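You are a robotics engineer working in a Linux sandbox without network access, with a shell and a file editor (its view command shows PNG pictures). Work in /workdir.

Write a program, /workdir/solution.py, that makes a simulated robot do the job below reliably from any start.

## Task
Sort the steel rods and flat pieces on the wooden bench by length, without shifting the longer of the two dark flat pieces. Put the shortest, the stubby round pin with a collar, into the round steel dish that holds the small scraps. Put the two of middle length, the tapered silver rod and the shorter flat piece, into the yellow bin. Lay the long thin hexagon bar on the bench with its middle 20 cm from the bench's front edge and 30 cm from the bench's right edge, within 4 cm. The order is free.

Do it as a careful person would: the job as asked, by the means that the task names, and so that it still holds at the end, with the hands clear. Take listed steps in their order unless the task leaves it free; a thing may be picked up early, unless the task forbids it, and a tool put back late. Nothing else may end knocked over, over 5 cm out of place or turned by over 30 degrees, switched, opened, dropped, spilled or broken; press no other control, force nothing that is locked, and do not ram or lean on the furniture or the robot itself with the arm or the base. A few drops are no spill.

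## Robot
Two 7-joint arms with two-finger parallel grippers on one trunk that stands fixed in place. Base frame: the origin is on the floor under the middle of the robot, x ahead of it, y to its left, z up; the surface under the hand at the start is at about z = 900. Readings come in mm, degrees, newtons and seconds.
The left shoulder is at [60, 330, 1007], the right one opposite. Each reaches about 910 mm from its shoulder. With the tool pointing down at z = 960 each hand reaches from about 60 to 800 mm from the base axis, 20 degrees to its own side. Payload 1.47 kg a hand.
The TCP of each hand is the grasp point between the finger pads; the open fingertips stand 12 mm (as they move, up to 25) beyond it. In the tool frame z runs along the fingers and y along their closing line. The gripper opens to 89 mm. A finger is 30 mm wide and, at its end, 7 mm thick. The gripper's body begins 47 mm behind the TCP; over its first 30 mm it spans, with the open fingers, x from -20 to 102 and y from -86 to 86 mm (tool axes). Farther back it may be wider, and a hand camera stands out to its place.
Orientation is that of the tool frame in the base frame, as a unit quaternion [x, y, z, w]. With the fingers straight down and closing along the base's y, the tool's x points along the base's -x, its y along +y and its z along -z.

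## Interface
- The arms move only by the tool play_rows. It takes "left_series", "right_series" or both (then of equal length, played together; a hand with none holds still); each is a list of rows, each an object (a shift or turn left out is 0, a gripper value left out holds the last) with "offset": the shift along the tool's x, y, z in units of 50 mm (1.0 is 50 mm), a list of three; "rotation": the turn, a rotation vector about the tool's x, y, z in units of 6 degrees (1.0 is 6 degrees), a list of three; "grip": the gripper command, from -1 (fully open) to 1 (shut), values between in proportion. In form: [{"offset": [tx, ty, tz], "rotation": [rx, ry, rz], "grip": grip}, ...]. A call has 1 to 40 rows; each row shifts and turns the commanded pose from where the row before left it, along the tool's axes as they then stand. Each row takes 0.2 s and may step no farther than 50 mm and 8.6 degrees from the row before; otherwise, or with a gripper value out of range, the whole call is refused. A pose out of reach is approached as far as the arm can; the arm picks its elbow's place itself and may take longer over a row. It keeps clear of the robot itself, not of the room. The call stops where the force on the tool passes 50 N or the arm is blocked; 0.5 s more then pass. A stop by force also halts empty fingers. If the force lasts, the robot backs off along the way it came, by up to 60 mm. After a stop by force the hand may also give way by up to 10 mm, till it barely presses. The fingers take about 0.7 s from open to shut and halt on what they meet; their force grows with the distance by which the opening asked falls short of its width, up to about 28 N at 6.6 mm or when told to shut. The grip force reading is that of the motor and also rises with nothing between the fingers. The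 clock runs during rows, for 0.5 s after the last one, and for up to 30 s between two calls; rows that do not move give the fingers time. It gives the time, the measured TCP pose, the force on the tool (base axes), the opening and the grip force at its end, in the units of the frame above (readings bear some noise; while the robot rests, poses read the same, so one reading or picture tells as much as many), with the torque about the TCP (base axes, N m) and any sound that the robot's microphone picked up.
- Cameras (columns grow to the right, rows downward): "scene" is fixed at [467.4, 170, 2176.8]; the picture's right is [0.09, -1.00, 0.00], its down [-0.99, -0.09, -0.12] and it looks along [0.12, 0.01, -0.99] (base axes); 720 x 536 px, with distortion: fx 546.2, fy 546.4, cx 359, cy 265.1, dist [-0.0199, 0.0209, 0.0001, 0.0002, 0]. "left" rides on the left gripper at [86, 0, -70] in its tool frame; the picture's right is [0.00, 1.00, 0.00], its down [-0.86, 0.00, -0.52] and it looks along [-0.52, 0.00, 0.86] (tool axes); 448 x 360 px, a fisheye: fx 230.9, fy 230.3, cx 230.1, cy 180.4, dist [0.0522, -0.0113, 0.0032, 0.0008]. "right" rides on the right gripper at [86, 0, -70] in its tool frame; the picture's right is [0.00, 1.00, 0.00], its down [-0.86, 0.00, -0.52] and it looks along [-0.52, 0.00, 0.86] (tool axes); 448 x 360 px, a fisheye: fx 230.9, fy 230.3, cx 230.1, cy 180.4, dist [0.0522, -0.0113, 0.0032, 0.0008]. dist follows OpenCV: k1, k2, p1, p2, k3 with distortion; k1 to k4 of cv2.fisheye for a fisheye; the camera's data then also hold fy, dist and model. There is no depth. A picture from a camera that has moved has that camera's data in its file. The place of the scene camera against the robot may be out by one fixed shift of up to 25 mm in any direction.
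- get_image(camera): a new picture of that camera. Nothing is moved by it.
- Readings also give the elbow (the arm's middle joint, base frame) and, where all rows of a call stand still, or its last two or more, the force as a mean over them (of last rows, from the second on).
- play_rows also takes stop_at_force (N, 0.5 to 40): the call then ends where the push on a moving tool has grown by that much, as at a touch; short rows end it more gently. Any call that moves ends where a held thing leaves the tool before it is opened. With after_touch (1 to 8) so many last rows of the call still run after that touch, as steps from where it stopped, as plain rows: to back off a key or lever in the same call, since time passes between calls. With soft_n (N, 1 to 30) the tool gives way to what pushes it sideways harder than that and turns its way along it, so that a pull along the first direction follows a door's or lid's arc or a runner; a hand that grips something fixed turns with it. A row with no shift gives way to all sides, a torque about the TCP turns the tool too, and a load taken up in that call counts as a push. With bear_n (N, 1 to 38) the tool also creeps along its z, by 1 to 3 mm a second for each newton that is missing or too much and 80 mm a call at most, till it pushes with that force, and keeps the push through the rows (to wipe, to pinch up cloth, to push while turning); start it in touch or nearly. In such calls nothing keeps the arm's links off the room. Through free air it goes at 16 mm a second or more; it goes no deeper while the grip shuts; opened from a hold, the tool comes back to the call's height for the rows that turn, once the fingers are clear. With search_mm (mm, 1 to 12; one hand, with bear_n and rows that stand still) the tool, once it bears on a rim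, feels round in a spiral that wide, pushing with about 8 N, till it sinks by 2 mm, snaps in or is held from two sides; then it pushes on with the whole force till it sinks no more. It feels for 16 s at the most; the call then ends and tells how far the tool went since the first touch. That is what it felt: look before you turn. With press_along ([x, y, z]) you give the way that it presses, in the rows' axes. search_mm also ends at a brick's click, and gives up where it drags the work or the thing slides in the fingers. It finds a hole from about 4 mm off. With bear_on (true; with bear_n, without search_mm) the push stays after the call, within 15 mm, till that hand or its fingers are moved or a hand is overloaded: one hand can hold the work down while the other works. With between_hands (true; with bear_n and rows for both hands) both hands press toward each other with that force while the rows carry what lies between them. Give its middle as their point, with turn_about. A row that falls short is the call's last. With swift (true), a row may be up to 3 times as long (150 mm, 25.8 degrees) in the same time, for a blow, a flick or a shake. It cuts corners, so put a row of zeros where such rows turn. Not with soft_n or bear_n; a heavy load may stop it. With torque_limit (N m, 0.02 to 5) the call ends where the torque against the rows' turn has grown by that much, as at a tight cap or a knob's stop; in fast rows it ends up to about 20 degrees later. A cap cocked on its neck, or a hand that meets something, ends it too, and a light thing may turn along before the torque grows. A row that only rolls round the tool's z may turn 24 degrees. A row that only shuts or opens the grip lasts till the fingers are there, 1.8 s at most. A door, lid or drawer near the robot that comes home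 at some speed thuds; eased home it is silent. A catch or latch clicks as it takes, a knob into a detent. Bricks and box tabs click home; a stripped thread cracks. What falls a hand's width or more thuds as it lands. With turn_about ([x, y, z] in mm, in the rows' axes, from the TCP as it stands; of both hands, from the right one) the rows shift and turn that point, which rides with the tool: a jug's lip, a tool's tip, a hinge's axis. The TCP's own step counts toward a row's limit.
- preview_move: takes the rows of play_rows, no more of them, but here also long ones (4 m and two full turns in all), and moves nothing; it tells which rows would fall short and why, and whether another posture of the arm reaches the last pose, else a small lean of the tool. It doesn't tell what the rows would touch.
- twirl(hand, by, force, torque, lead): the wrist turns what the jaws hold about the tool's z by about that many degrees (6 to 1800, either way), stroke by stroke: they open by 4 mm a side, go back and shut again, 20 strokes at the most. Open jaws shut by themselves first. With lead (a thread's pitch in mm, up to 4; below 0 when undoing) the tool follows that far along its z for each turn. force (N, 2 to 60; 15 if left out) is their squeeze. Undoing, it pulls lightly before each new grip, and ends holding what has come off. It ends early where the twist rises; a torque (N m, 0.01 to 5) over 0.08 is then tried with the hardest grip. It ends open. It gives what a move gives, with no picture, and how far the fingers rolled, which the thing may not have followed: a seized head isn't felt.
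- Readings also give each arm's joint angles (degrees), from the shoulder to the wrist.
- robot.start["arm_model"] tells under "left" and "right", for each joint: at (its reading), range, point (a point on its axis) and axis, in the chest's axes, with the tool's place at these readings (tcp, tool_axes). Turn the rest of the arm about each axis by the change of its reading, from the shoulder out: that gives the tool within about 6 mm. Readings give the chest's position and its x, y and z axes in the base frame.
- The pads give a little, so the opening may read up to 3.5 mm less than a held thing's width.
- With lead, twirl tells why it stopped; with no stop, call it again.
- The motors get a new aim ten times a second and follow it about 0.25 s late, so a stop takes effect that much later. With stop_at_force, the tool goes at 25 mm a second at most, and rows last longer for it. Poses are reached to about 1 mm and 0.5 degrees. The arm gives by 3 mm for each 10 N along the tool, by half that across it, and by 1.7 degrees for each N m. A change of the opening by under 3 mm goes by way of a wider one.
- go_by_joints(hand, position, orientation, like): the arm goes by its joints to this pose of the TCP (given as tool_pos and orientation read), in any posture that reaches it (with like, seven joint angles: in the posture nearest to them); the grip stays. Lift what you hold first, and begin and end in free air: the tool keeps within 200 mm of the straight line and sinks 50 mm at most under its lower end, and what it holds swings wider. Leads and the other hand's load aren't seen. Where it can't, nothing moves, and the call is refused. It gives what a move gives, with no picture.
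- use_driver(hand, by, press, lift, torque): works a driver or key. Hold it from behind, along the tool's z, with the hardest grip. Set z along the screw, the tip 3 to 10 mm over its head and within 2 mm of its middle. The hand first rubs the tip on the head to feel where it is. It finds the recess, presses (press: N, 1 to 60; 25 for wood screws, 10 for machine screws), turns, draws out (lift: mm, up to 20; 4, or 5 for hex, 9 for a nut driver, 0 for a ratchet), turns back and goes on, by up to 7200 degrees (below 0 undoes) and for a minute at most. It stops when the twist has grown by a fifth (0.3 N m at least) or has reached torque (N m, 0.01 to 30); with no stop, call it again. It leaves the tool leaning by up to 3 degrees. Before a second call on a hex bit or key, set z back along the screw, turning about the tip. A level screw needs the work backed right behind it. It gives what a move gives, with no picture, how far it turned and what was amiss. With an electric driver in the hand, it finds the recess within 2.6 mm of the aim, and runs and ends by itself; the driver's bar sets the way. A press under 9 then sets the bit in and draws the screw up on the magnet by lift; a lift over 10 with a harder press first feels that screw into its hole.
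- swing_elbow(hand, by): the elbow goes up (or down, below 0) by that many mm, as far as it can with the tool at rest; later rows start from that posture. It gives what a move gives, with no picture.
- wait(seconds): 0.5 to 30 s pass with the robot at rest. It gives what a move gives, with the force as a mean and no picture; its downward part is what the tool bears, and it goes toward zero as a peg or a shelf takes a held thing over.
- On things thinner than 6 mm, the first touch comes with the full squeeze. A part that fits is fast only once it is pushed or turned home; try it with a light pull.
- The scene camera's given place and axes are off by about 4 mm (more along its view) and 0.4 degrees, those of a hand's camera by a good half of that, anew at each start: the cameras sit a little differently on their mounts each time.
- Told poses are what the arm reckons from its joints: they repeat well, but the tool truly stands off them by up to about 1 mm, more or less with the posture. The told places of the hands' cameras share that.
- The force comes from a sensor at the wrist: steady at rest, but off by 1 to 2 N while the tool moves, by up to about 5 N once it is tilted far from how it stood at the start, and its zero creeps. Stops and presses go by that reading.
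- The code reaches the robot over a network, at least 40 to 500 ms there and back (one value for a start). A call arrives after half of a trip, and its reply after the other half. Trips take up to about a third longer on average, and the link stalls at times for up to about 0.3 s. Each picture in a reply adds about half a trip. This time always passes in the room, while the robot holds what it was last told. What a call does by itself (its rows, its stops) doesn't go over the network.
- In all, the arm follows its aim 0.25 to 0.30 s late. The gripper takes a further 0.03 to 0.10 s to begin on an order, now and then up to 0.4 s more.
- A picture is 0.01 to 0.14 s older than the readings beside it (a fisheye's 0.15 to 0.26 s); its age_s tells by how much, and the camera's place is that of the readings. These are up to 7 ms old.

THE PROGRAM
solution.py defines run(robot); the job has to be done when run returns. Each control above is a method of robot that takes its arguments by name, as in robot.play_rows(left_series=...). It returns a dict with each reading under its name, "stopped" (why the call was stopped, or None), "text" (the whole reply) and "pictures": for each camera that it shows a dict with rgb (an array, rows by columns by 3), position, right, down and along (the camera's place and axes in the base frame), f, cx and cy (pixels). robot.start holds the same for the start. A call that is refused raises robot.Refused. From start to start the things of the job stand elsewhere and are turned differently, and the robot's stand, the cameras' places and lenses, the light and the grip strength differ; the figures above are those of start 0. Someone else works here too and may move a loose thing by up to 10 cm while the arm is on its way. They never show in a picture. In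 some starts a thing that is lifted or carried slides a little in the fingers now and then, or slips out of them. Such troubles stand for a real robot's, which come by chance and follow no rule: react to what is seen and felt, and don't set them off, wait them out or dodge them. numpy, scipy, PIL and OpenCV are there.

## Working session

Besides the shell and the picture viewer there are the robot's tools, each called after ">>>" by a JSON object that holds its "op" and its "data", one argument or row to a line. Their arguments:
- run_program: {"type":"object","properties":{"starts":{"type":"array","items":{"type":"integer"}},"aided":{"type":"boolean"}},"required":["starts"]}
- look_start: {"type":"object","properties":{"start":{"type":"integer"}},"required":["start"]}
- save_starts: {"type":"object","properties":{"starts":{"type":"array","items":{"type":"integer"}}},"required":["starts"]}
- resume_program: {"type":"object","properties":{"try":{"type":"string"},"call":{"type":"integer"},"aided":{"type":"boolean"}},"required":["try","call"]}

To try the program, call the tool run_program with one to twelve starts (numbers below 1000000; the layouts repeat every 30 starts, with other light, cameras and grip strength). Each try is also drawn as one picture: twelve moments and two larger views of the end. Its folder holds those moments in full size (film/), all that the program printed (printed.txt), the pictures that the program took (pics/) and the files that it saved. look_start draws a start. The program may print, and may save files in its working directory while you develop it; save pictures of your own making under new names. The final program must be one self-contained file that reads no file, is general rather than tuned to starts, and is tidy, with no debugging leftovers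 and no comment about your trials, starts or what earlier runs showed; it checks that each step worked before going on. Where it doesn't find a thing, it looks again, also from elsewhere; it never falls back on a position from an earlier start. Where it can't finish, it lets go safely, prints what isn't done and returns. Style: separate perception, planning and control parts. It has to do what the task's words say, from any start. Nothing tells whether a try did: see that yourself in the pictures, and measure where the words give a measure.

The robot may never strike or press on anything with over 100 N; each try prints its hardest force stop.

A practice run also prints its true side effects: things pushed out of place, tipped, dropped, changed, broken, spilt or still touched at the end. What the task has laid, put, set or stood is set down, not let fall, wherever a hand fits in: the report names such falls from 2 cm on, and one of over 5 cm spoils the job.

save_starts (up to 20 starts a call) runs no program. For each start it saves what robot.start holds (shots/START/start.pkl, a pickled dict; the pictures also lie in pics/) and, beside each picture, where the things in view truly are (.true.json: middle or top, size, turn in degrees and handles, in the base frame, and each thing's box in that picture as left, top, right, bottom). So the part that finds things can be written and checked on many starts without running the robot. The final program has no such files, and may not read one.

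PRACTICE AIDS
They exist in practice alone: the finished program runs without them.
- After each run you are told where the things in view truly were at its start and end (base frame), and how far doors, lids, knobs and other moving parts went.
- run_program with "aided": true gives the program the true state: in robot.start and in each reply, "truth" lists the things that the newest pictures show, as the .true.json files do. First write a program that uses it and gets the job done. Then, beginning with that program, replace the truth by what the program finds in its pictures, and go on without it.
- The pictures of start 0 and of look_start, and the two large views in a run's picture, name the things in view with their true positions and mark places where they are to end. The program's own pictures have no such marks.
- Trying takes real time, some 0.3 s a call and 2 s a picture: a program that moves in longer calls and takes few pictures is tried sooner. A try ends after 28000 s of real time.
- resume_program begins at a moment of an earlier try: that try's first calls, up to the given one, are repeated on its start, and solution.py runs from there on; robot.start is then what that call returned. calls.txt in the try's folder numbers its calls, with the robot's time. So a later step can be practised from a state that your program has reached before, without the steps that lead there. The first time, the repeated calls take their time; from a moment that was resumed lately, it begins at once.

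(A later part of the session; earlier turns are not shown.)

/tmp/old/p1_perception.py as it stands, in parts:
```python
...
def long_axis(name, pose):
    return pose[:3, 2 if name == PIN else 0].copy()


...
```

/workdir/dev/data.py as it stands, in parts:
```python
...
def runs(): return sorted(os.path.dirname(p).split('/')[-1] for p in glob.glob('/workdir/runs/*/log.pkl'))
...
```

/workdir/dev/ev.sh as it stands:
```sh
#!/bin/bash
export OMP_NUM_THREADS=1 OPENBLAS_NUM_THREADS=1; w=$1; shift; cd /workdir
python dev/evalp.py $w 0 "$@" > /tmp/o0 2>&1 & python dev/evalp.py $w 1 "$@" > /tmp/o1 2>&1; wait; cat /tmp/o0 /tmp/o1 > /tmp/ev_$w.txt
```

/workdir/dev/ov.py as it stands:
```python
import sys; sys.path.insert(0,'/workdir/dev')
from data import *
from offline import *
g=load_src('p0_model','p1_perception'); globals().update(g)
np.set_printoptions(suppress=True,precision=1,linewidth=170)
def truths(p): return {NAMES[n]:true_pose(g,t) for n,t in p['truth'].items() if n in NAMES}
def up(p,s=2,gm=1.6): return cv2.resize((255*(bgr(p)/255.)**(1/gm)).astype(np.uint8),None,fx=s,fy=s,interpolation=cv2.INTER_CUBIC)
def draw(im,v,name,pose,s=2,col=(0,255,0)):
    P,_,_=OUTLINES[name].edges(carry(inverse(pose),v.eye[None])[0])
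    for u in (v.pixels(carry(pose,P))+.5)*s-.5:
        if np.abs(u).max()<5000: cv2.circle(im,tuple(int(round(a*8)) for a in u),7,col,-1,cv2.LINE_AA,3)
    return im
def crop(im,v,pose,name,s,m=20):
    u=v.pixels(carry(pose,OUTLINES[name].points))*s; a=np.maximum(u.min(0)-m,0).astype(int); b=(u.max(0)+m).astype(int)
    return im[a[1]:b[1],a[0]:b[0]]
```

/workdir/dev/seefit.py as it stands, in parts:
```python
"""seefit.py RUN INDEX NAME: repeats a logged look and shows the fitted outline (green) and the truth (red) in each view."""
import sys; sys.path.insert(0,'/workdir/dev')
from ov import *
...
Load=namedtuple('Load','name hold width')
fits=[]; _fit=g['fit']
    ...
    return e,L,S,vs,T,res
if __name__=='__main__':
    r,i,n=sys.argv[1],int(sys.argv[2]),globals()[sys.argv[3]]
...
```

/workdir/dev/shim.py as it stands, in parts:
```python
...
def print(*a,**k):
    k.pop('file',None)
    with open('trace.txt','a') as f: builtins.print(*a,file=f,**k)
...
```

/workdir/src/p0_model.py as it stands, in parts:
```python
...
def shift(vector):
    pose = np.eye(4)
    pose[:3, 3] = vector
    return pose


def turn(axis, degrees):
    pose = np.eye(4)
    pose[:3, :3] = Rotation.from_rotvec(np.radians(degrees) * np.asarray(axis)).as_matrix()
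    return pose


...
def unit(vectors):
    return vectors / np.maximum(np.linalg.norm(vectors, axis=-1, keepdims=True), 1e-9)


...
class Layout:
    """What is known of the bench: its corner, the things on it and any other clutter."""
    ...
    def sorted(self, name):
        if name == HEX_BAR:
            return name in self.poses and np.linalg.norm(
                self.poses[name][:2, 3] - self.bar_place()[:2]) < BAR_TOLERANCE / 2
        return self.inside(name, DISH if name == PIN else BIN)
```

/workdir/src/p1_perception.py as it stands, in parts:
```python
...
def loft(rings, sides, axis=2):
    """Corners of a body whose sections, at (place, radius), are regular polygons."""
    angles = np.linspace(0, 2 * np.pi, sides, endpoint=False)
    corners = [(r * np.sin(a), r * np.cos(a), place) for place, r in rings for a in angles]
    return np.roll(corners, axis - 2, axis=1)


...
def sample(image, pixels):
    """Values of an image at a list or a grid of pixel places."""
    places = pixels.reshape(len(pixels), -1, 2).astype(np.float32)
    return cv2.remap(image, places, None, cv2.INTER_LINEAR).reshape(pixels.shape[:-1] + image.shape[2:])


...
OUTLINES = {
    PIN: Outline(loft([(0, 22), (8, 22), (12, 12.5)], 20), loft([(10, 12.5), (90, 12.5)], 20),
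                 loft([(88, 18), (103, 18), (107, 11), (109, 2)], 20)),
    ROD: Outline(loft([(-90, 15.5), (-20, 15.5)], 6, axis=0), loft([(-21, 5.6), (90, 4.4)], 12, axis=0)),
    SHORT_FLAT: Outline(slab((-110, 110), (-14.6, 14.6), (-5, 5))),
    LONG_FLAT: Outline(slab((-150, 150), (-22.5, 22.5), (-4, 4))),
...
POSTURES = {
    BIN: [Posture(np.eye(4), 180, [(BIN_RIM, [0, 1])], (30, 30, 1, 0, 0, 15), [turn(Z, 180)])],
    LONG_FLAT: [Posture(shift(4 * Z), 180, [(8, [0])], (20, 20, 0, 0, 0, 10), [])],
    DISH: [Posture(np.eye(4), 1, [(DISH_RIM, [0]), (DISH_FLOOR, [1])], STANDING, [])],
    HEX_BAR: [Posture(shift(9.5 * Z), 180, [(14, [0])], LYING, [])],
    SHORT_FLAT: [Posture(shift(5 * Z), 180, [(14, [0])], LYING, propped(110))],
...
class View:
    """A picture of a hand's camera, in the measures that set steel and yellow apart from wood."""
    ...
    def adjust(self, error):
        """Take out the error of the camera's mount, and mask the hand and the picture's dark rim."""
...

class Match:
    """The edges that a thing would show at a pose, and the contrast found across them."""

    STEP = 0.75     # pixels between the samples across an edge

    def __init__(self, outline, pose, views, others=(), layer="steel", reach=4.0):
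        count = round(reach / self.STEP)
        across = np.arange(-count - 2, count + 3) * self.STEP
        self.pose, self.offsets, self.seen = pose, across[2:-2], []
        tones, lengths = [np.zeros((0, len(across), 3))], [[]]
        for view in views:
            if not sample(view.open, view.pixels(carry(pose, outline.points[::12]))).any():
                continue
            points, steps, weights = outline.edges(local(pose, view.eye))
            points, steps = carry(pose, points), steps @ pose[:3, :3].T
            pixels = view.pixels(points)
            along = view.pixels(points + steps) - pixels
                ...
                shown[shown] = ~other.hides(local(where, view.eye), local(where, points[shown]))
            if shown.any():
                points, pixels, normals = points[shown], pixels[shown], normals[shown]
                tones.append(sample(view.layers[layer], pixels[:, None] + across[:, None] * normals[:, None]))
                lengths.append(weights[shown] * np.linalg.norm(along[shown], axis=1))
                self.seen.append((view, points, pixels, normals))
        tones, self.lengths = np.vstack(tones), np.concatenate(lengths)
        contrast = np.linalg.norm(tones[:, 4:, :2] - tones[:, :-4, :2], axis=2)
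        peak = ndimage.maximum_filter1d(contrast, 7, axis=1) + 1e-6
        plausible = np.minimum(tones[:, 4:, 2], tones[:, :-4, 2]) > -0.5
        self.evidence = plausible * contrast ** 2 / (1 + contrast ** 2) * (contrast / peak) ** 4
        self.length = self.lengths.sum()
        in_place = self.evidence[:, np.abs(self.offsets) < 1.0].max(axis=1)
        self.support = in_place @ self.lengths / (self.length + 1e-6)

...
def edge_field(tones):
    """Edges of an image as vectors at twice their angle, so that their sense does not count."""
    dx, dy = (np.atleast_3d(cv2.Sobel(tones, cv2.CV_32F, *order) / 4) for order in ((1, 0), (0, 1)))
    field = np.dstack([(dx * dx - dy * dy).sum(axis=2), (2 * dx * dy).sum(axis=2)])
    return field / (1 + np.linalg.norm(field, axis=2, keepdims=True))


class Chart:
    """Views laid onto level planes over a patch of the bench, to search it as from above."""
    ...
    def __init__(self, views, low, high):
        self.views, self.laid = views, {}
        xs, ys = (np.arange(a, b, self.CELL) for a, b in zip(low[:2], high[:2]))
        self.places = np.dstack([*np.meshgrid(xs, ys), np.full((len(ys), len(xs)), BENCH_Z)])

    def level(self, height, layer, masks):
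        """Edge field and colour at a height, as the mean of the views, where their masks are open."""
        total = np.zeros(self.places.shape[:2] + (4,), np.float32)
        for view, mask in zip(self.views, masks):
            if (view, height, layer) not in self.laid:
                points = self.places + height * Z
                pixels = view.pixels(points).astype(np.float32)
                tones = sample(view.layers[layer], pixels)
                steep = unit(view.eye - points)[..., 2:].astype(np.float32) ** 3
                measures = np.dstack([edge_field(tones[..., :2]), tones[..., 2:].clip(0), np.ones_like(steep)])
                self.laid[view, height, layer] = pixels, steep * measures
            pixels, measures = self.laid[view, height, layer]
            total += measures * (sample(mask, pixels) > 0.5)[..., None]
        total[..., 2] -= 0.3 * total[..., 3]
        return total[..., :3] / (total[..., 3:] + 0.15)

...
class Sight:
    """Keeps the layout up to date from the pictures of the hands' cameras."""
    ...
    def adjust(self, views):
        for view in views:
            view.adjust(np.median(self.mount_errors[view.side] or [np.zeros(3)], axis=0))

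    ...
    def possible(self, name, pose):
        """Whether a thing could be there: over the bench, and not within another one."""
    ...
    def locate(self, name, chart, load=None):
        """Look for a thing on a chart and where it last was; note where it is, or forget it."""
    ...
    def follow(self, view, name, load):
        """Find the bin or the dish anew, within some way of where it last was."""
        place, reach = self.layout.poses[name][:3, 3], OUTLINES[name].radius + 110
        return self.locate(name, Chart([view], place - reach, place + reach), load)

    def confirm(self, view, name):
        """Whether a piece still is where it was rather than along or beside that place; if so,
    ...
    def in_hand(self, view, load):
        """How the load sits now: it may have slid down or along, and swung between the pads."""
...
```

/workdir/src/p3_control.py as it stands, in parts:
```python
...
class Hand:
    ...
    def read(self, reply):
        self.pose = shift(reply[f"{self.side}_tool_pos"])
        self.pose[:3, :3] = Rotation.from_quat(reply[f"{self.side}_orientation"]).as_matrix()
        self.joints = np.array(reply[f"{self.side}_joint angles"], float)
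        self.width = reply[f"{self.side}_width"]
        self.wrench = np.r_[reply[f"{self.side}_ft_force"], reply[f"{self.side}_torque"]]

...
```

View /workdir/v/fit2.png

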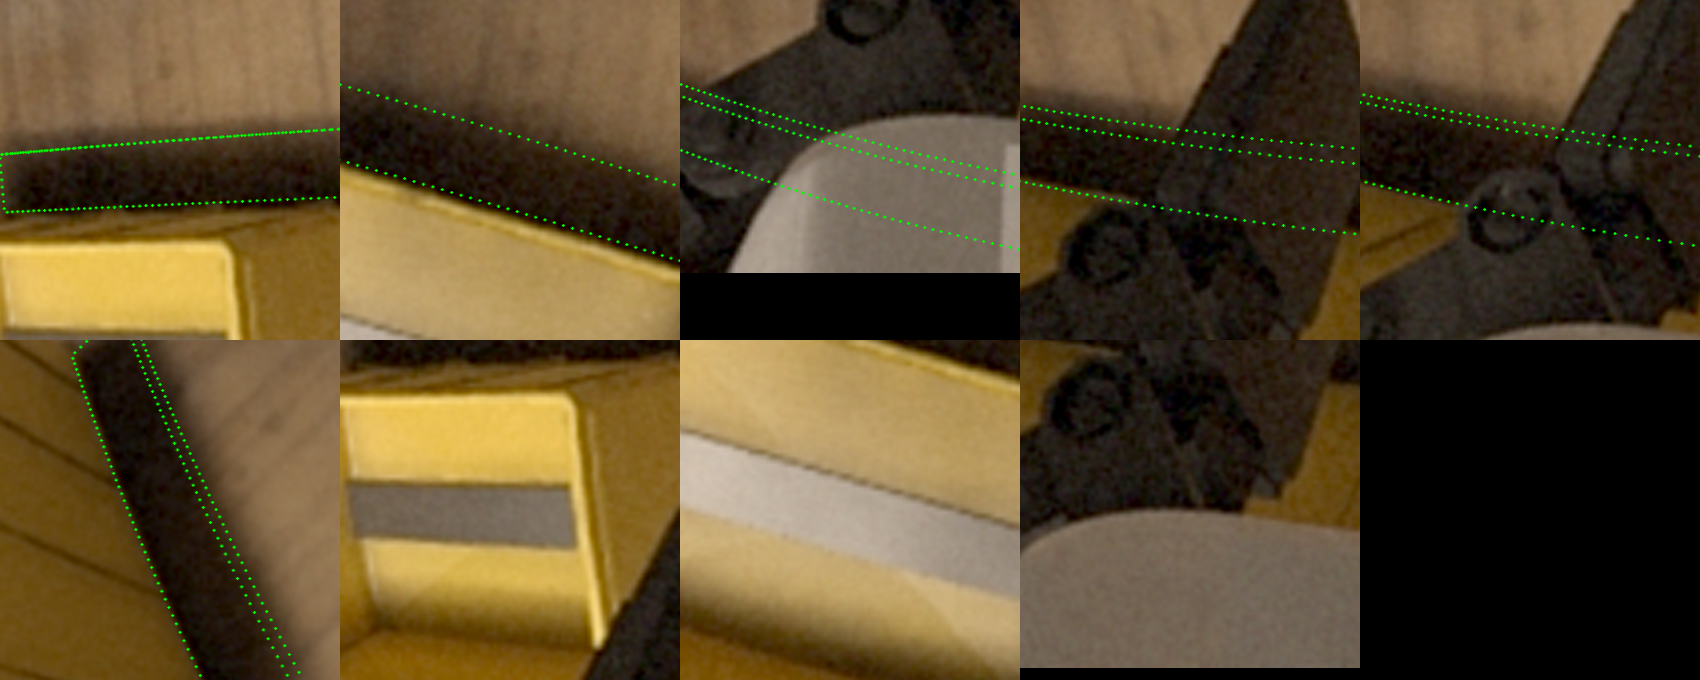

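```bash
cd /workdir; cat > dev/evalp.py <<'EOF'
"""Replays logged looks: evalp.py KINDS PART [run prefixes]. s survey (no prior), f follow, c confirm, w confirm at wrong places, h in hand."""
import sys,time; sys.path.insert(0,'/workdir/dev')
from seefit import *
mid=middle_of
def err(n,p,t):
    d=mid(n,p)-mid(n,t); c=long_axis(n,p)@long_axis(n,t)
    if n==DISH: a=0
    elif n==PIN: a=abs(np.degrees(np.arccos(np.clip(p[2,2],-1,1))-np.arccos(np.clip(t[2,2],-1,1))))
    else: a=np.degrees(np.arccos(min(1,c if n==ROD else abs(c))))
    return d,a
def replay(r,what):
    lg=log(r); rng=np.random.default_rng(0); mount=None; surveys=0; seen=[]
    for i,e in enumerate(lg):
        k=e['what']; L=Layout(); S=Sight(L); L.corner=e['corner']; L.poses=dict(e['before']); T={}
        if 'mount' in e: mount=e['mount']
        elif k=='survey' and mount is None:
            for a in e['views']: S.view(*a)
            mount=S.mount_errors
        for a in e['views']: T.update(truths(a[0]))
        def views():
            vs=[View(*a) for a in e['views']]; S.mount_errors=mount; S.adjust(vs); fits.clear(); return vs
        if k=='survey' and 's' in what:
            key=np.concatenate([T[n][:3,3] if n in T else np.zeros(3) for n in PIECES])
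            if any(np.abs(key-o).max()<15 for o in seen): continue
            seen.append(key); L.poses={}; vs=views(); ch=Chart(vs,L.corner-10,L.corner+(BENCH_DEPTH-8,BENCH_LENGTH,0))
            for n in POSTURES:
                fits.clear(); S.locate(n,ch); p=L.poses.get(n); s=f'{r} {i} survey {n[:7]} '
                if n not in T: print(s,'NOTRUTH',p is not None); continue
                ms=[m for o,m in fits if m.length>150 and S.possible(n,m.pose)]
                good=[m for m in ms if np.linalg.norm(err(n,m.pose,T[n])[0])<12]; bad=[m for m in ms if np.linalg.norm(err(n,m.pose,T[n])[0])>40]
                for tag,x in (('true',good),('false',bad)):
                    m=max(x,key=S.merit,default=None); s+=f'{tag} {m.support:.2f} {m.length:.0f} ' if m else f'{tag} 0 0 '
                if p is None: s+='MISSING'
                else: d,a=err(n,p,T[n]); s+=f'err {d} {a:.1f}'+(' BAD' if np.linalg.norm(d)>7 or a>6 else '')
                print(s,flush=True)
                if p is None or np.linalg.norm(d)>12: L.poses[n]=T[n] if n!=PIN else L.poses.pop(n,T[n])
        elif k=='follow' and 'f' in what:
            n=e['args'][0]; v=views()[0]; ok=S.follow(v,n,Load(*e['args'][1]))
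            if n in T:
                m=max([m for o,m in fits],key=S.merit); d,a=err(n,L.poses[n],T[n]) if ok else (np.zeros(3),99)
                print(r,i,'follow',n[:7],f'{m.support:.2f} {m.length:.0f} with',e['args'][1][0][:7],'err',d,f'{a:.1f}','BAD' if np.linalg.norm(d)>5 or a>3 else '')
        elif k=='confirm' and e['args'][0] in T:
            n=e['args'][0]; moved=np.linalg.norm(err(n,L.poses[n],T[n])[0])
            if 'c' in what:
                v=views()[0]; ok=S.confirm(v,n); m=([f for o,f in fits if f.pose is L.poses[n]] or [max([f for o,f in fits],key=S.merit)])[0]; d,a=err(n,m.pose,T[n])
                print(r,i,'confirm',n[:7],ok,f'{m.support:.2f} {m.length:.0f} w {v.width:.0f} h {v.tool[2,3]-900:.0f} moved {moved:.0f} err {d} {a:.1f}','BAD' if ok!=(moved<9) or (ok and np.linalg.norm(d)>6) else '')
            if 'w' in what and not L.sorted(n) and moved<9:
                v=views()[0]; P=e['before'][n]; c=mid(n,P)
                for _ in range(3):
                    a=rng.uniform(0,6.3); dd=rng.uniform(20,100)
                    L.poses[n]=shift(c+dd*np.array([np.cos(a),np.sin(a),0]))@turn(Z,rng.uniform(-15,15))@shift(-c)@P; fits.clear()
                    ok=S.confirm(v,n); m=([f for o,f in fits if f.pose is L.poses[n]] or [max([f for o,f in fits],key=S.merit)])[0]
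                    print(r,i,'wrong',n[:7],ok,f'{m.support:.2f} {m.length:.0f} off {dd:.0f}','BAD' if ok else '')
        elif k=='in_hand' and 'h' in what:
            ld=Load(*e['args'][0]); n=ld.name; a=e['views'][0]
            if n not in T: continue
            if n!=PIN and i and any(x['what']=='in_hand' for x in lg[max(i-3,0):i]):
                ld=Load(*[x for x in lg[max(i-3,0):i] if x['what']=='in_hand'][0]['args'][0])
            new=S.in_hand(views()[0],ld); p=a[2]@new.hold; q=a[2]@ld.hold
            tilt=[t['tilt'] for k,t in a[0]['truth'].items() if NAMES.get(k)==n][0]; tl=lambda p:np.degrees(np.arccos(min(1,p[2,2])))
            d=a[2][:3,:3].T@(mid(n,p)-mid(n,T[n])); d0=a[2][:3,:3].T@(mid(n,q)-mid(n,T[n])); m=Match(OUTLINES[n],p,[View(*a)] and views())
            print(r,i,'hand',n[:7],f'{m.support:.2f} {m.length:.0f} err',d,'prior err',d0,f'tilt {tilt} mine {tl(p):.1f} prior {tl(q):.1f}','BAD' if np.linalg.norm(d)>5 or abs(tilt-tl(p))>3 else '',flush=True)
if __name__=='__main__':
    rs=[r for r in runs() if len(sys.argv)<4 or any(r.startswith(x) for x in sys.argv[3:])]
    for r in rs[int(sys.argv[2])::2]: replay(r,sys.argv[1])
EOF
python - <<'EOF'
def sub(path,a,b):
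    s=open(path).read(); assert s.count(a)==1,(path,a,s.count(a)); open(path,'w').write(s.replace(a,b))
P1='/workdir/src/p1_perception.py'
sub(P1,'''        self.views, self.laid = views, {}
''','''        self.views = views
''')
sub(P1,'''        for view, mask in zip(self.views, masks):
            if (view, height, layer) not in self.laid:
                points = self.places + height * Z
                pixels = view.pixels(points).astype(np.float32)
                tones = sample(view.layers[layer], pixels)
                steep = unit(view.eye - points)[..., 2:].astype(np.float32) ** 3
                measures = np.dstack([edge_field(tones[..., :2]), tones[..., 2:].clip(0), np.ones_like(steep)])
                self.laid[view, height, layer] = pixels, steep * measures
            pixels, measures = self.laid[view, height, layer]
            total += measures * (sample(mask, pixels) > 0.5)[..., None]
''','''        points = self.places + height * Z
        for view, mask in zip(self.views, masks):
            pixels = view.pixels(points)
            tones = sample(view.layers[layer], pixels)
            weights = unit(view.eye - points)[..., 2:] ** 3 * (sample(mask, pixels) > 0.5)[..., None]
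            total += weights * np.dstack([edge_field(tones[..., :2]), tones[..., 2:].clip(0), np.ones_like(weights)])
''')
EOF
cp src/p1_perception.py /tmp/p1_before_crisp.py
time dev/ev.sh cwfh 006 007 008 012 013; cp /tmp/ev_cwfh.txt /tmp/base_cwfh.txt; grep -c . /tmp/ev_cwfh.txt;  grep -E "BAD|Error|Trace" /tmp/ev_cwfh.txt | cut -c1-170
```

```text
831
007_start2 18 hand tapered 0.72 671 err [-1.9  1.4  5.6] prior err [-0.4 -0.1 -0.2] tilt 0 mine 0.9 prior 0.2 BAD
007_start4 16 hand shorter 0.89 500 err [4.2 0.  0.2] prior err [-0.2 -0.1  0.1] tilt 20 mine 27.5 prior 20.2 BAD
008_start10 14 hand tapered 0.69 645 err [ 0.6 -2.7  2.7] prior err [ 1.   0.2 -1.6] tilt 5 mine 1.0 prior 0.3 BAD
008_start10 16 hand tapered 0.69 641 err [ 0.5 -2.9  2.4] prior err [ 1.1 -0.1 -2.2] tilt 7 mine 1.1 prior 0.3 BAD
008_start10 18 hand tapered 0.68 642 err [ 1.4 -2.5  2.2] prior err [ 1.8  0.3 -2.5] tilt 7 mine 1.0 prior 0.0 BAD
008_start10 20 hand tapered 0.27 565 err [  7.4   0.1 -18. ] prior err [  7.4   0.1 -18. ] tilt 31 mine 0.1 prior 0.1 BAD
008_start10 22 hand tapered 0.30 574 err [  5.6   0.1 -15.9] prior err [  5.6   0.1 -15.9] tilt 31 mine 0.1 prior 0.1 BAD
008_start10 28 hand tapered 0.69 656 err [ 0.6 -1.7  3.6] prior err [ 0.5  0.4 -1. ] tilt 60 mine 0.5 prior 0.1 BAD
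008_start10 30 hand tapered 0.76 670 err [ 3.5 -2.5  2. ] prior err [ 0.8  0.1 -0.7] tilt 60 mine 0.0 prior 0.0 BAD
008_start10 32 hand tapered 0.74 666 err [ 4.5 -2.2  0.2] prior err [-0.2 -0.  -1.2] tilt 60 mine 0.1 prior 0.1 BAD
008_start10 34 hand tapered 0.73 677 err [ 3.1 -2.3  1.3] prior err [-0.1  0.  -1.2] tilt 60 mine 0.1 prior 0.1 BAD
008_start10 36 hand tapered 0.75 653 err [ 1.2 -2.   3.1] prior err [ 0.8 -0.2 -2.2] tilt 64 mine 0.4 prior 0.1 BAD
008_start10 42 hand tapered 0.79 658 err [ 0.9 -1.8  3.4] prior err [ 0.6  0.1 -0.5] tilt 60 mine 0.5 prior 0.3 BAD
008_start10 44 hand tapered 0.72 666 err [ 2.4 -2.8  1.9] prior err [ 0.4 -0.5 -1. ] tilt 60 mine 0.3 prior 0.2 BAD
008_start10 46 hand tapered 0.74 670 err [ 3.  -2.7  2.1] prior err [ 0.1 -0.7 -0.5] tilt 60 mine 0.3 prior 0.3 BAD
008_start10 48 hand tapered 0.72 660 err [ 5.4 -1.9  0.1] prior err [ 0.7  0.3 -0.9] tilt 60 mine 0.2 prior 0.3 BAD
008_start10 53 hand tapered 0.68 652 err [ 0.7 -1.4  3.2] prior err [ 0.1  0.  -0.8] tilt 120 mine 0.6 prior 0.0 BAD
008_start10 55 hand tapered 0.76 667 err [ 2.8 -2.3  1.6] prior err [-0.1 -0.3 -2.9] tilt 117 mine 0.4 prior 0.4 BAD
008_start10 57 hand tapered 0.75 664 err [ 2.6 -2.2  1.7] prior err [ 0.3  0.3 -2.3] tilt 117 mine 0.5 prior 0.5 BAD
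008_start10 59 hand tapered 0.69 660 err [ 2.6 -2.3  1.1] prior err [ 0.3  0.1 -3.5] tilt 113 mine 0.2 prior 0.4 BAD
008_start12 19 hand tapered 0.65 670 err [-6.8 -1.5  3.3] prior err [-0.2  0.4 -0.8] tilt 0 mine 0.4 prior 0.2 BAD
008_start12 21 hand tapered 0.72 619 err [-0.2  0.2 -0.4] prior err [-0.2 -0.3 -2.6] tilt 5 mine 0.5 prior 0.2 BAD
008_start14 21 hand tapered 0.73 654 err [-5.6 -0.2  5.5] prior err [-0.1  0.8 -0.5] tilt 0 mine 0.8 prior 0.2 BAD
008_start9 4 hand collare 0.72 237 err [ 2.2 -0.7  5.1] prior err [ 22.4  -0.8 -19.6] tilt 13 mine 6.8 prior 0.1 BAD
008_start9 6 hand collare 0.05 115 err [ 3.9  0.1 -7. ] prior err [ 3.9  0.1 -7. ] tilt 21 mine 0.2 prior 0.2 BAD
008_start9 14 hand shorter 0.89 596 err [0.8 1.  1.6] prior err [ 1.1 -0.1 -5.3] tilt 22 mine 25.2 prior 19.9 BAD
008_start9 19 hand tapered 0.60 653 err [-5.1  1.6  5.9] prior err [ 0.   0.4 -0.4] tilt 0 mine 0.6 prior 0.2 BAD
008_start9 21 hand tapered 0.87 652 err [-4.1  2.1  3.6] prior err [ 0.3  0.9 -1.5] tilt 0 mine 0.3 prior 0.3 BAD
012_start7 3 wrong shorter True 0.55 238 off 89 BAD
012_start7 5 hand shorter 0.84 579 err [-0.6 -2.4  3.2] prior err [ 3.6 -0.3 -2.2] tilt 20 mine 23.9 prior 17.0 BAD
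013_start17 4 hand collare 0.78 316 err [ 3.1  0.7 -0.6] prior err [-0.2  0.3  0.9] tilt 0 mine 4.8 prior 0.1 BAD
013_start17 5 hand collare 0.66 316 err [ 4.1  0.2 -0.4] prior err [ 3.2  0.9 -0.7] tilt 5 mine 0.5 prior 0.3 BAD
013_start17 14 confirm shorter True 0.91 387 w 38 h 208 moved 7 err [ 3.3 -1.3  6.5] 0.3 BAD
013_start17 17 hand tapered 0.70 646 err [-4.3 -2.2  4.1] prior err [ 0.8 -0.2 -1. ] tilt 0 mine 0.6 prior 0.0 BAD
013_start19 3 wrong collare True 0.56 253 off 89 BAD
013_start19 25 follow yellow  0.90 521 with tapered err [-11.3  11.1  -2.2] 0.4 BAD
013_start19 32 wrong collare True 0.40 295 off 54 BAD
013_start19 36 wrong collare True 0.43 844 off 50 BAD
013_start19 40 wrong collare True 0.43 715 off 30 BAD
013_start19 43 wrong collare True 0.44 682 off 45 BAD
013_start19 43 wrong collare True 0.42 658 off 85 BAD
013_start19 43 wrong collare True 0.50 435 off 94 BAD
013_start19 46 wrong collare True 0.40 296 off 93 BAD
013_start19 52 hand collare 0.69 335 err [-1.2 -1.3  0.4] prior err [-1.3 -0.5 -0.4] tilt 92 mine 99.0 prior 99.3 BAD
013_start22 18 follow yellow  0.91 570 with tapered err [-1.   5.9  0.5] 0.1 BAD
013_start24 13 confirm shorter True 0.76 386 w 38 h 205 moved 5 err [-4.9  1.   3.5] 0.6 BAD
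013_start24 14 wrong tapered True 0.45 547 off 47 BAD
013_start24 16 hand tapered 0.76 634 err [ 1.7 -0.7 10.9] prior err [ 1.  -0.4 -0.5] tilt 0 mine 7.6 prior 0.2 BAD
013_start24 22 hand tapered 0.77 636 err [ 1.1 -0.7 11.3] prior err [1.4 0.1 0.6] tilt 0 mine 7.6 prior 0.1 BAD
013_start24 28 hand tapered 0.76 625 err [ 1.6 -0.2 10.4] prior err [ 1.4  0.3 -1.4] tilt 0 mine 7.7 prior 0.1 BAD
007_start3 29 hand tapered 0.77 591 err [ 2.8 -1.9 -4.1] prior err [-0.8  0.5 -0.8] tilt 120 mine 1.0 prior 0.2 BAD
007_start3 31 hand tapered 0.85 574 err [-1.5  0.1 -0.2] prior err [-1.3  0.3 -1. ] tilt 120 mine 0.1 prior 0.1 BAD
008_start1 13 hand shorter 0.84 607 err [ 1.9 -1.2  6.7] prior err [-0.1 -0.3 -4.9] tilt 21 mine 26.2 prior 19.9 BAD
008_start1 20 hand tapered 0.72 631 err [ 4.2  0.9 -1.4] prior err [-0.1  0.2 -2.8] tilt 4 mine 0.1 prior 0.2 BAD
008_start11 13 hand shorter 0.76 624 err [ 1.3  0.7 -4.9] prior err [-0.9 -0.6 -5.6] tilt 22 mine 19.6 prior 20.0 BAD
008_start8 13 hand shorter 0.88 601 err [ 1.6 -0.1  4.8] prior err [ 0.3 -0.1 -5.1] tilt 22 mine 26.7 prior 20.0 BAD
012_start15 12 follow yellow  0.76 506 with shorter err [4.4 3.2 0.5] 0.7 BAD
012_start15 16 hand tapered 0.79 628 err [-4.8  0.8  1.5] prior err [-4.1  0.2  0. ] tilt 0 mine 0.3 prior 0.1 BAD
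012_start15 17 hand tapered 0.84 628 err [-4.2  2.7  2.6] prior err [-3.5  0.3 -0.1] tilt 0 mine 0.6 prior 0.2 BAD
012_start15 21 confirm hexagon False 0.37 821 w 48 h 26 moved 6 err [-68.9  -0.   -4.7] 0.3 BAD
012_start15 27 confirm hexagon True 0.88 776 w 43 h 94 moved 7 err [2.2 1.4 6.9] 0.0 BAD
013_start16 11 hand shorter 0.84 592 err [-1.3 -0.9  6.5] prior err [ 0.2 -0.1  2.5] tilt 20 mine 25.7 prior 19.0 BAD
013_start16 13 confirm shorter True 0.85 389 w 38 h 206 moved 7 err [1.5 0.3 6.7] 0.3 BAD
013_start18 13 confirm shorter True 0.90 384 w 38 h 206 moved 6 err [-0.5  3.   5.8] 0.1 BAD
013_start18 16 hand tapered 0.60 624 err [ 1.9 -0.5 -7.5] prior err [ 0.6 -0.8 -0.3] tilt 0 mine 6.9 prior 0.1 BAD
013_start21 18 hand tapered 0.66 635 err [ 1.1  0.4 -7.2] prior err [ 1.  -0.1 -0.9] tilt 0 mine 8.0 prior 0.3 BAD
013_start21 23 hand tapered 0.71 633 err [  3.   -1.7 -14.4] prior err [ 3.6  0.5 -2.7] tilt 9 mine 0.2 prior 8.6 BAD
013_start21 25 hand tapered 0.77 637 err [ -2.5  -1.9 -13.9] prior err [ -3.7  -1.8 -11.9] tilt 2 mine 8.1 prior 7.3 BAD
013_start23 14 follow yellow  0.91 507 with shorter err [ 3.1  3.9 -0.8] 0.3 BAD
013_start23 18 hand tapered 0.58 660 err [-6.6  1.7  6.3] prior err [-1.3  0.  -0. ] tilt 0 mine 0.5 prior 0.2 BAD
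013_start23 19 hand tapered 0.55 660 err [-3.7  1.6  3.7] prior err [-1.1 -0.2 -0.5] tilt 0 mine 0.3 prior 0.3 BAD
013_start23 26 follow yellow  0.91 575 with tapered err [ 5.2  2.4 -1.8] 0.8 BAD
013_start26 16 hand tapered 0.72 654 err [-3.6  0.5  6.2] prior err [ 3.2 -0.   0.3] tilt 0 mine 0.8 prior 0.0 BAD
013_start26 17 hand tapered 0.71 627 err [0.9 0.4 5.1] prior err [ 2.9 -0.3  0.4] tilt 1 mine 0.2 prior 0.8 BAD
013_start26 27 hand tapered 0.73 655 err [-3.9 -0.1  5.5] prior err [ 2.6 -0.5 -0.4] tilt 0 mine 0.6 prior 0.2 BAD
013_start26 33 hand tapered 0.74 640 err [ 1.4 -0.2  8.7] prior err [ 3.4 -0.3  0. ] tilt 0 mine 7.7 prior 0.2 BAD
013_start26 34 hand tapered 0.78 639 err [-4.6  1.5  5.8] prior err [1.6 0.2 0.3] tilt 8 mine 7.0 prior 7.6 BAD
013_start26 36 hand tapered 0.78 641 err [-3.5  2.   5.6] prior err [2.3 0.6 0.5] tilt 0 mine 0.2 prior 0.5 BAD
013_start26 37 follow yellow  0.89 560 with tapered err [-1.6 -7.2 -1.1] 0.2 BAD
013_start26 38 confirm tapered True 0.79 436 w 40 h 179 moved 8 err [-0.9  4.1 -5.9] 0.5 BAD
real	1m50.391s
user	3m34.160s
sys	0m1.516s
```

```bash
cd /workdir; python - <<'EOF'
def sub(path,a,b):
    s=open(path).read(); assert s.count(a)==1,(path,a,s.count(a)); open(path,'w').write(s.replace(a,b))
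P1='/workdir/src/p1_perception.py'
sub(P1,"loft([(-21, 5.6), (90, 4.4)], 12, axis=0)","loft([(-21, 6.6), (90, 5.4)], 12, axis=0)")
sub(P1,'''        across = np.arange(-count - 2, count + 3) * self.STEP
        self.pose, self.offsets, self.seen = pose, across[2:-2], []''','''        across = np.arange(-count - 6, count + 7) * self.STEP
        self.pose, self.offsets, self.seen = pose, across[6:-6], []''')
sub(P1,'''        peak = ndimage.maximum_filter1d(contrast, 7, axis=1) + 1e-6
        plausible = np.minimum(tones[:, 4:, 2], tones[:, :-4, 2]) > -0.5
        self.evidence = plausible * contrast ** 2 / (1 + contrast ** 2) * (contrast / peak) ** 4
''','''        peaked = (contrast / (ndimage.maximum_filter1d(contrast, 7, axis=1) + 1e-6))[:, 4:-4] ** 4
        # The soft edge of a shadow has as much contrast just beside it.
        crisp = np.clip(contrast[:, 4:-4] - CRISP * np.minimum(contrast[:, :-8], contrast[:, 8:]), 0, None) / UNIT
        plausible = np.minimum(tones[:, 8:-4, 2], tones[:, 4:-8, 2]) > -0.5
        self.evidence = plausible * peaked * crisp ** 2 / (1 + crisp ** 2)
''')
sub(P1,'''class Match:''','''import os
CRISP, UNIT = float(os.environ.get("CRISP", 1)), float(os.environ.get("UNIT", 0.7))


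class Match:''')
EOF
cat > dev/margins.py <<'EOF'
import sys,re,numpy as np
from collections import defaultdict
D=defaultdict(list)
for l in open(sys.argv[1]):
    w=l.split()
    if len(w)>3 and w[2]=='survey' and 'true' in w:
        i=w.index('true'); D['survey '+w[3]].append([float(w[i+1]),float(w[i+2]),float(w[i+4]),float(w[i+5])])
    elif len(w)>3 and w[2] in('confirm','wrong'):
        i=[k for k,x in enumerate(w) if x in('True','False')][0]
        if w[2]=='wrong' or float(w[w.index('moved')+1])<5: D[w[2]+' '+w[3]].append([float(w[i+1]),float(w[i+2]),w[i]=='True'])
q=lambda x,p:np.round(np.percentile(x,p),2)
for k in sorted(D):
    a=np.array(D[k])
    if k.startswith('survey'): t=a[a[:,0]>0]; print(k,len(a),'unfound',len(a)-len(t),'true',q(t[:,0],[0,10,50]),'false',q(a[:,2],[50,90,100]))
    elif k.startswith('confirm'): print(k,len(a),'rejected',int((1-a[:,2]).sum()),q(a[:,0],[0,10,50]))
    else: print(k,len(a),'accepted',int(a[:,2].sum()),np.sort(a[a[:,2]>0,0])[-4:])
EOF
python dev/margins.py /tmp/base_cwfh.txt; export CRISP=1 UNIT=0.7; time dev/ev.sh cwf 012 013;  python dev/margins.py /tmp/ev_cwf.txt; grep -E "BAD|Error|Trace" /tmp/ev_cwf.txt | cut -c1-170
```

```text
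confirm collare 48 rejected 0 [0.46 0.51 0.63]
confirm hexagon 34 rejected 0 [0.43 0.47 0.53]
confirm shorter 30 rejected 0 [0.75 0.83 0.88]
confirm tapered 44 rejected 0 [0.54 0.64 0.73]
wrong collare 117 accepted 8 [0.43 0.44 0.5  0.56]
wrong hexagon 78 accepted 0 []
wrong shorter 72 accepted 1 [0.55]
wrong tapered 117 accepted 1 [0.45]
confirm collare 48 rejected 0 [0.43 0.46 0.63]
confirm hexagon 34 rejected 0 [0.45 0.5  0.56]
confirm shorter 30 rejected 0 [0.76 0.84 0.89]
confirm tapered 44 rejected 0 [0.55 0.57 0.68]
wrong collare 117 accepted 2 [0.45 0.54]
wrong hexagon 78 accepted 0 []
wrong shorter 72 accepted 1 [0.53]
wrong tapered 117 accepted 0 []
012_start15 12 follow yellow  0.78 506 with shorter err [4.4 3.1 0.5] 0.7 BAD
012_start15 21 confirm hexagon False 0.38 821 w 48 h 26 moved 6 err [-68.9  -0.   -4.7] 0.3 BAD
012_start15 27 confirm hexagon True 0.91 776 w 43 h 94 moved 7 err [2.3 1.4 6.9] 0.0 BAD
013_start16 13 confirm shorter True 0.85 389 w 38 h 206 moved 7 err [1.5 0.3 6.7] 0.3 BAD
013_start18 13 confirm shorter True 0.90 384 w 38 h 206 moved 6 err [-0.5  3.   5.8] 0.1 BAD
013_start23 26 follow yellow  0.94 575 with tapered err [ 5.2  2.4 -1.8] 0.8 BAD
013_start26 37 follow yellow  0.93 560 with tapered err [-1.6 -7.2 -1.1] 0.2 BAD
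013_start26 38 confirm tapered True 0.80 438 w 40 h 179 moved 8 err [-1.3  4.2 -5.9] 0.4 BAD
012_start7 3 wrong shorter True 0.53 237 off 89 BAD
013_start17 14 confirm shorter True 0.91 387 w 38 h 208 moved 7 err [ 3.3 -1.3  6.5] 0.3 BAD
013_start19 3 wrong collare True 0.54 254 off 89 BAD
013_start19 25 follow yellow  0.94 520 with tapered err [-11.4  11.2  -2.2] 0.4 BAD
013_start19 43 wrong collare True 0.45 441 off 94 BAD
013_start22 18 follow yellow  0.95 570 with tapered err [-1.   5.9  0.5] 0.1 BAD
real	1m26.027s
user	2m43.046s
sys	0m0.518s
```

```bash
cd /workdir; python dev/seefit.py 013_start19 25 BIN; cp v/fit.png v/fit2.png; python dev/seefit.py 013_start26 37 BIN;  python - <<'EOF'
import cv2,numpy as np
a,b=cv2.imread('/workdir/v/fit2.png'),cv2.imread('/workdir/v/fit.png'); cv2.imwrite('/workdir/v/fit.png',np.vstack([a,b]))
EOF
```

```text
follow [('offcut bin', [491.0, 380.0, 962.0], 54.0, 0)]
[481.2 390.  960.3] 144 up -0.00 sup 0.94 len 520 True
[486.7 386.  960.9] -36 up -0.00 sup 0.79 len 533 True
[463.7 402.9 960.2] -36 up -0.00 sup 0.63 len 746 True
[535.5 404.1 962.5] 53 up -0.00 sup 0.35 len 611 True
[401.7 449.2 960.7] -37 up -0.00 sup 0.31 len 625 True
[398.  451.9 960.7] 143 up 0.00 sup 0.30 len 621 True
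[475.8 339.5 962.5] -126 up -0.00 sup 0.30 len 750 True
[402.1 287.3 962.5] 153 up -0.00 sup 0.15 len 478 True
[486.7 386.  960.9] -36 up -0.00 sup 0.79 len 533 True
follow [('offcut bin', [385.0, 493.0, 962.0], 174.0, 0)]
[383.7 488.6 961.5] 84 up 0.00 sup 0.93 len 560 True
[383.6 487.8 961.4] 84 up -0.00 sup 0.93 len 556 True
[387.2 520.6 961.5] 84 up 0.00 sup 0.95 len 533 True
[384.7 498.  961.5] -96 up -0.00 sup 0.93 len 541 True
[387.7 531.8 961.7] -96 up -0.00 sup 0.50 len 752 True
[340.5 485.9 962.5] 174 up 0.00 sup 0.32 len 684 True
[340.7 487.4 962.4] 174 up -0.00 sup 0.31 len 716 True
[425.9 483.2 962.5] -6 up -0.00 sup 0.28 len 825 True
[383.6 487.8 961.4] 84 up -0.00 sup 0.93 len 556 True
```

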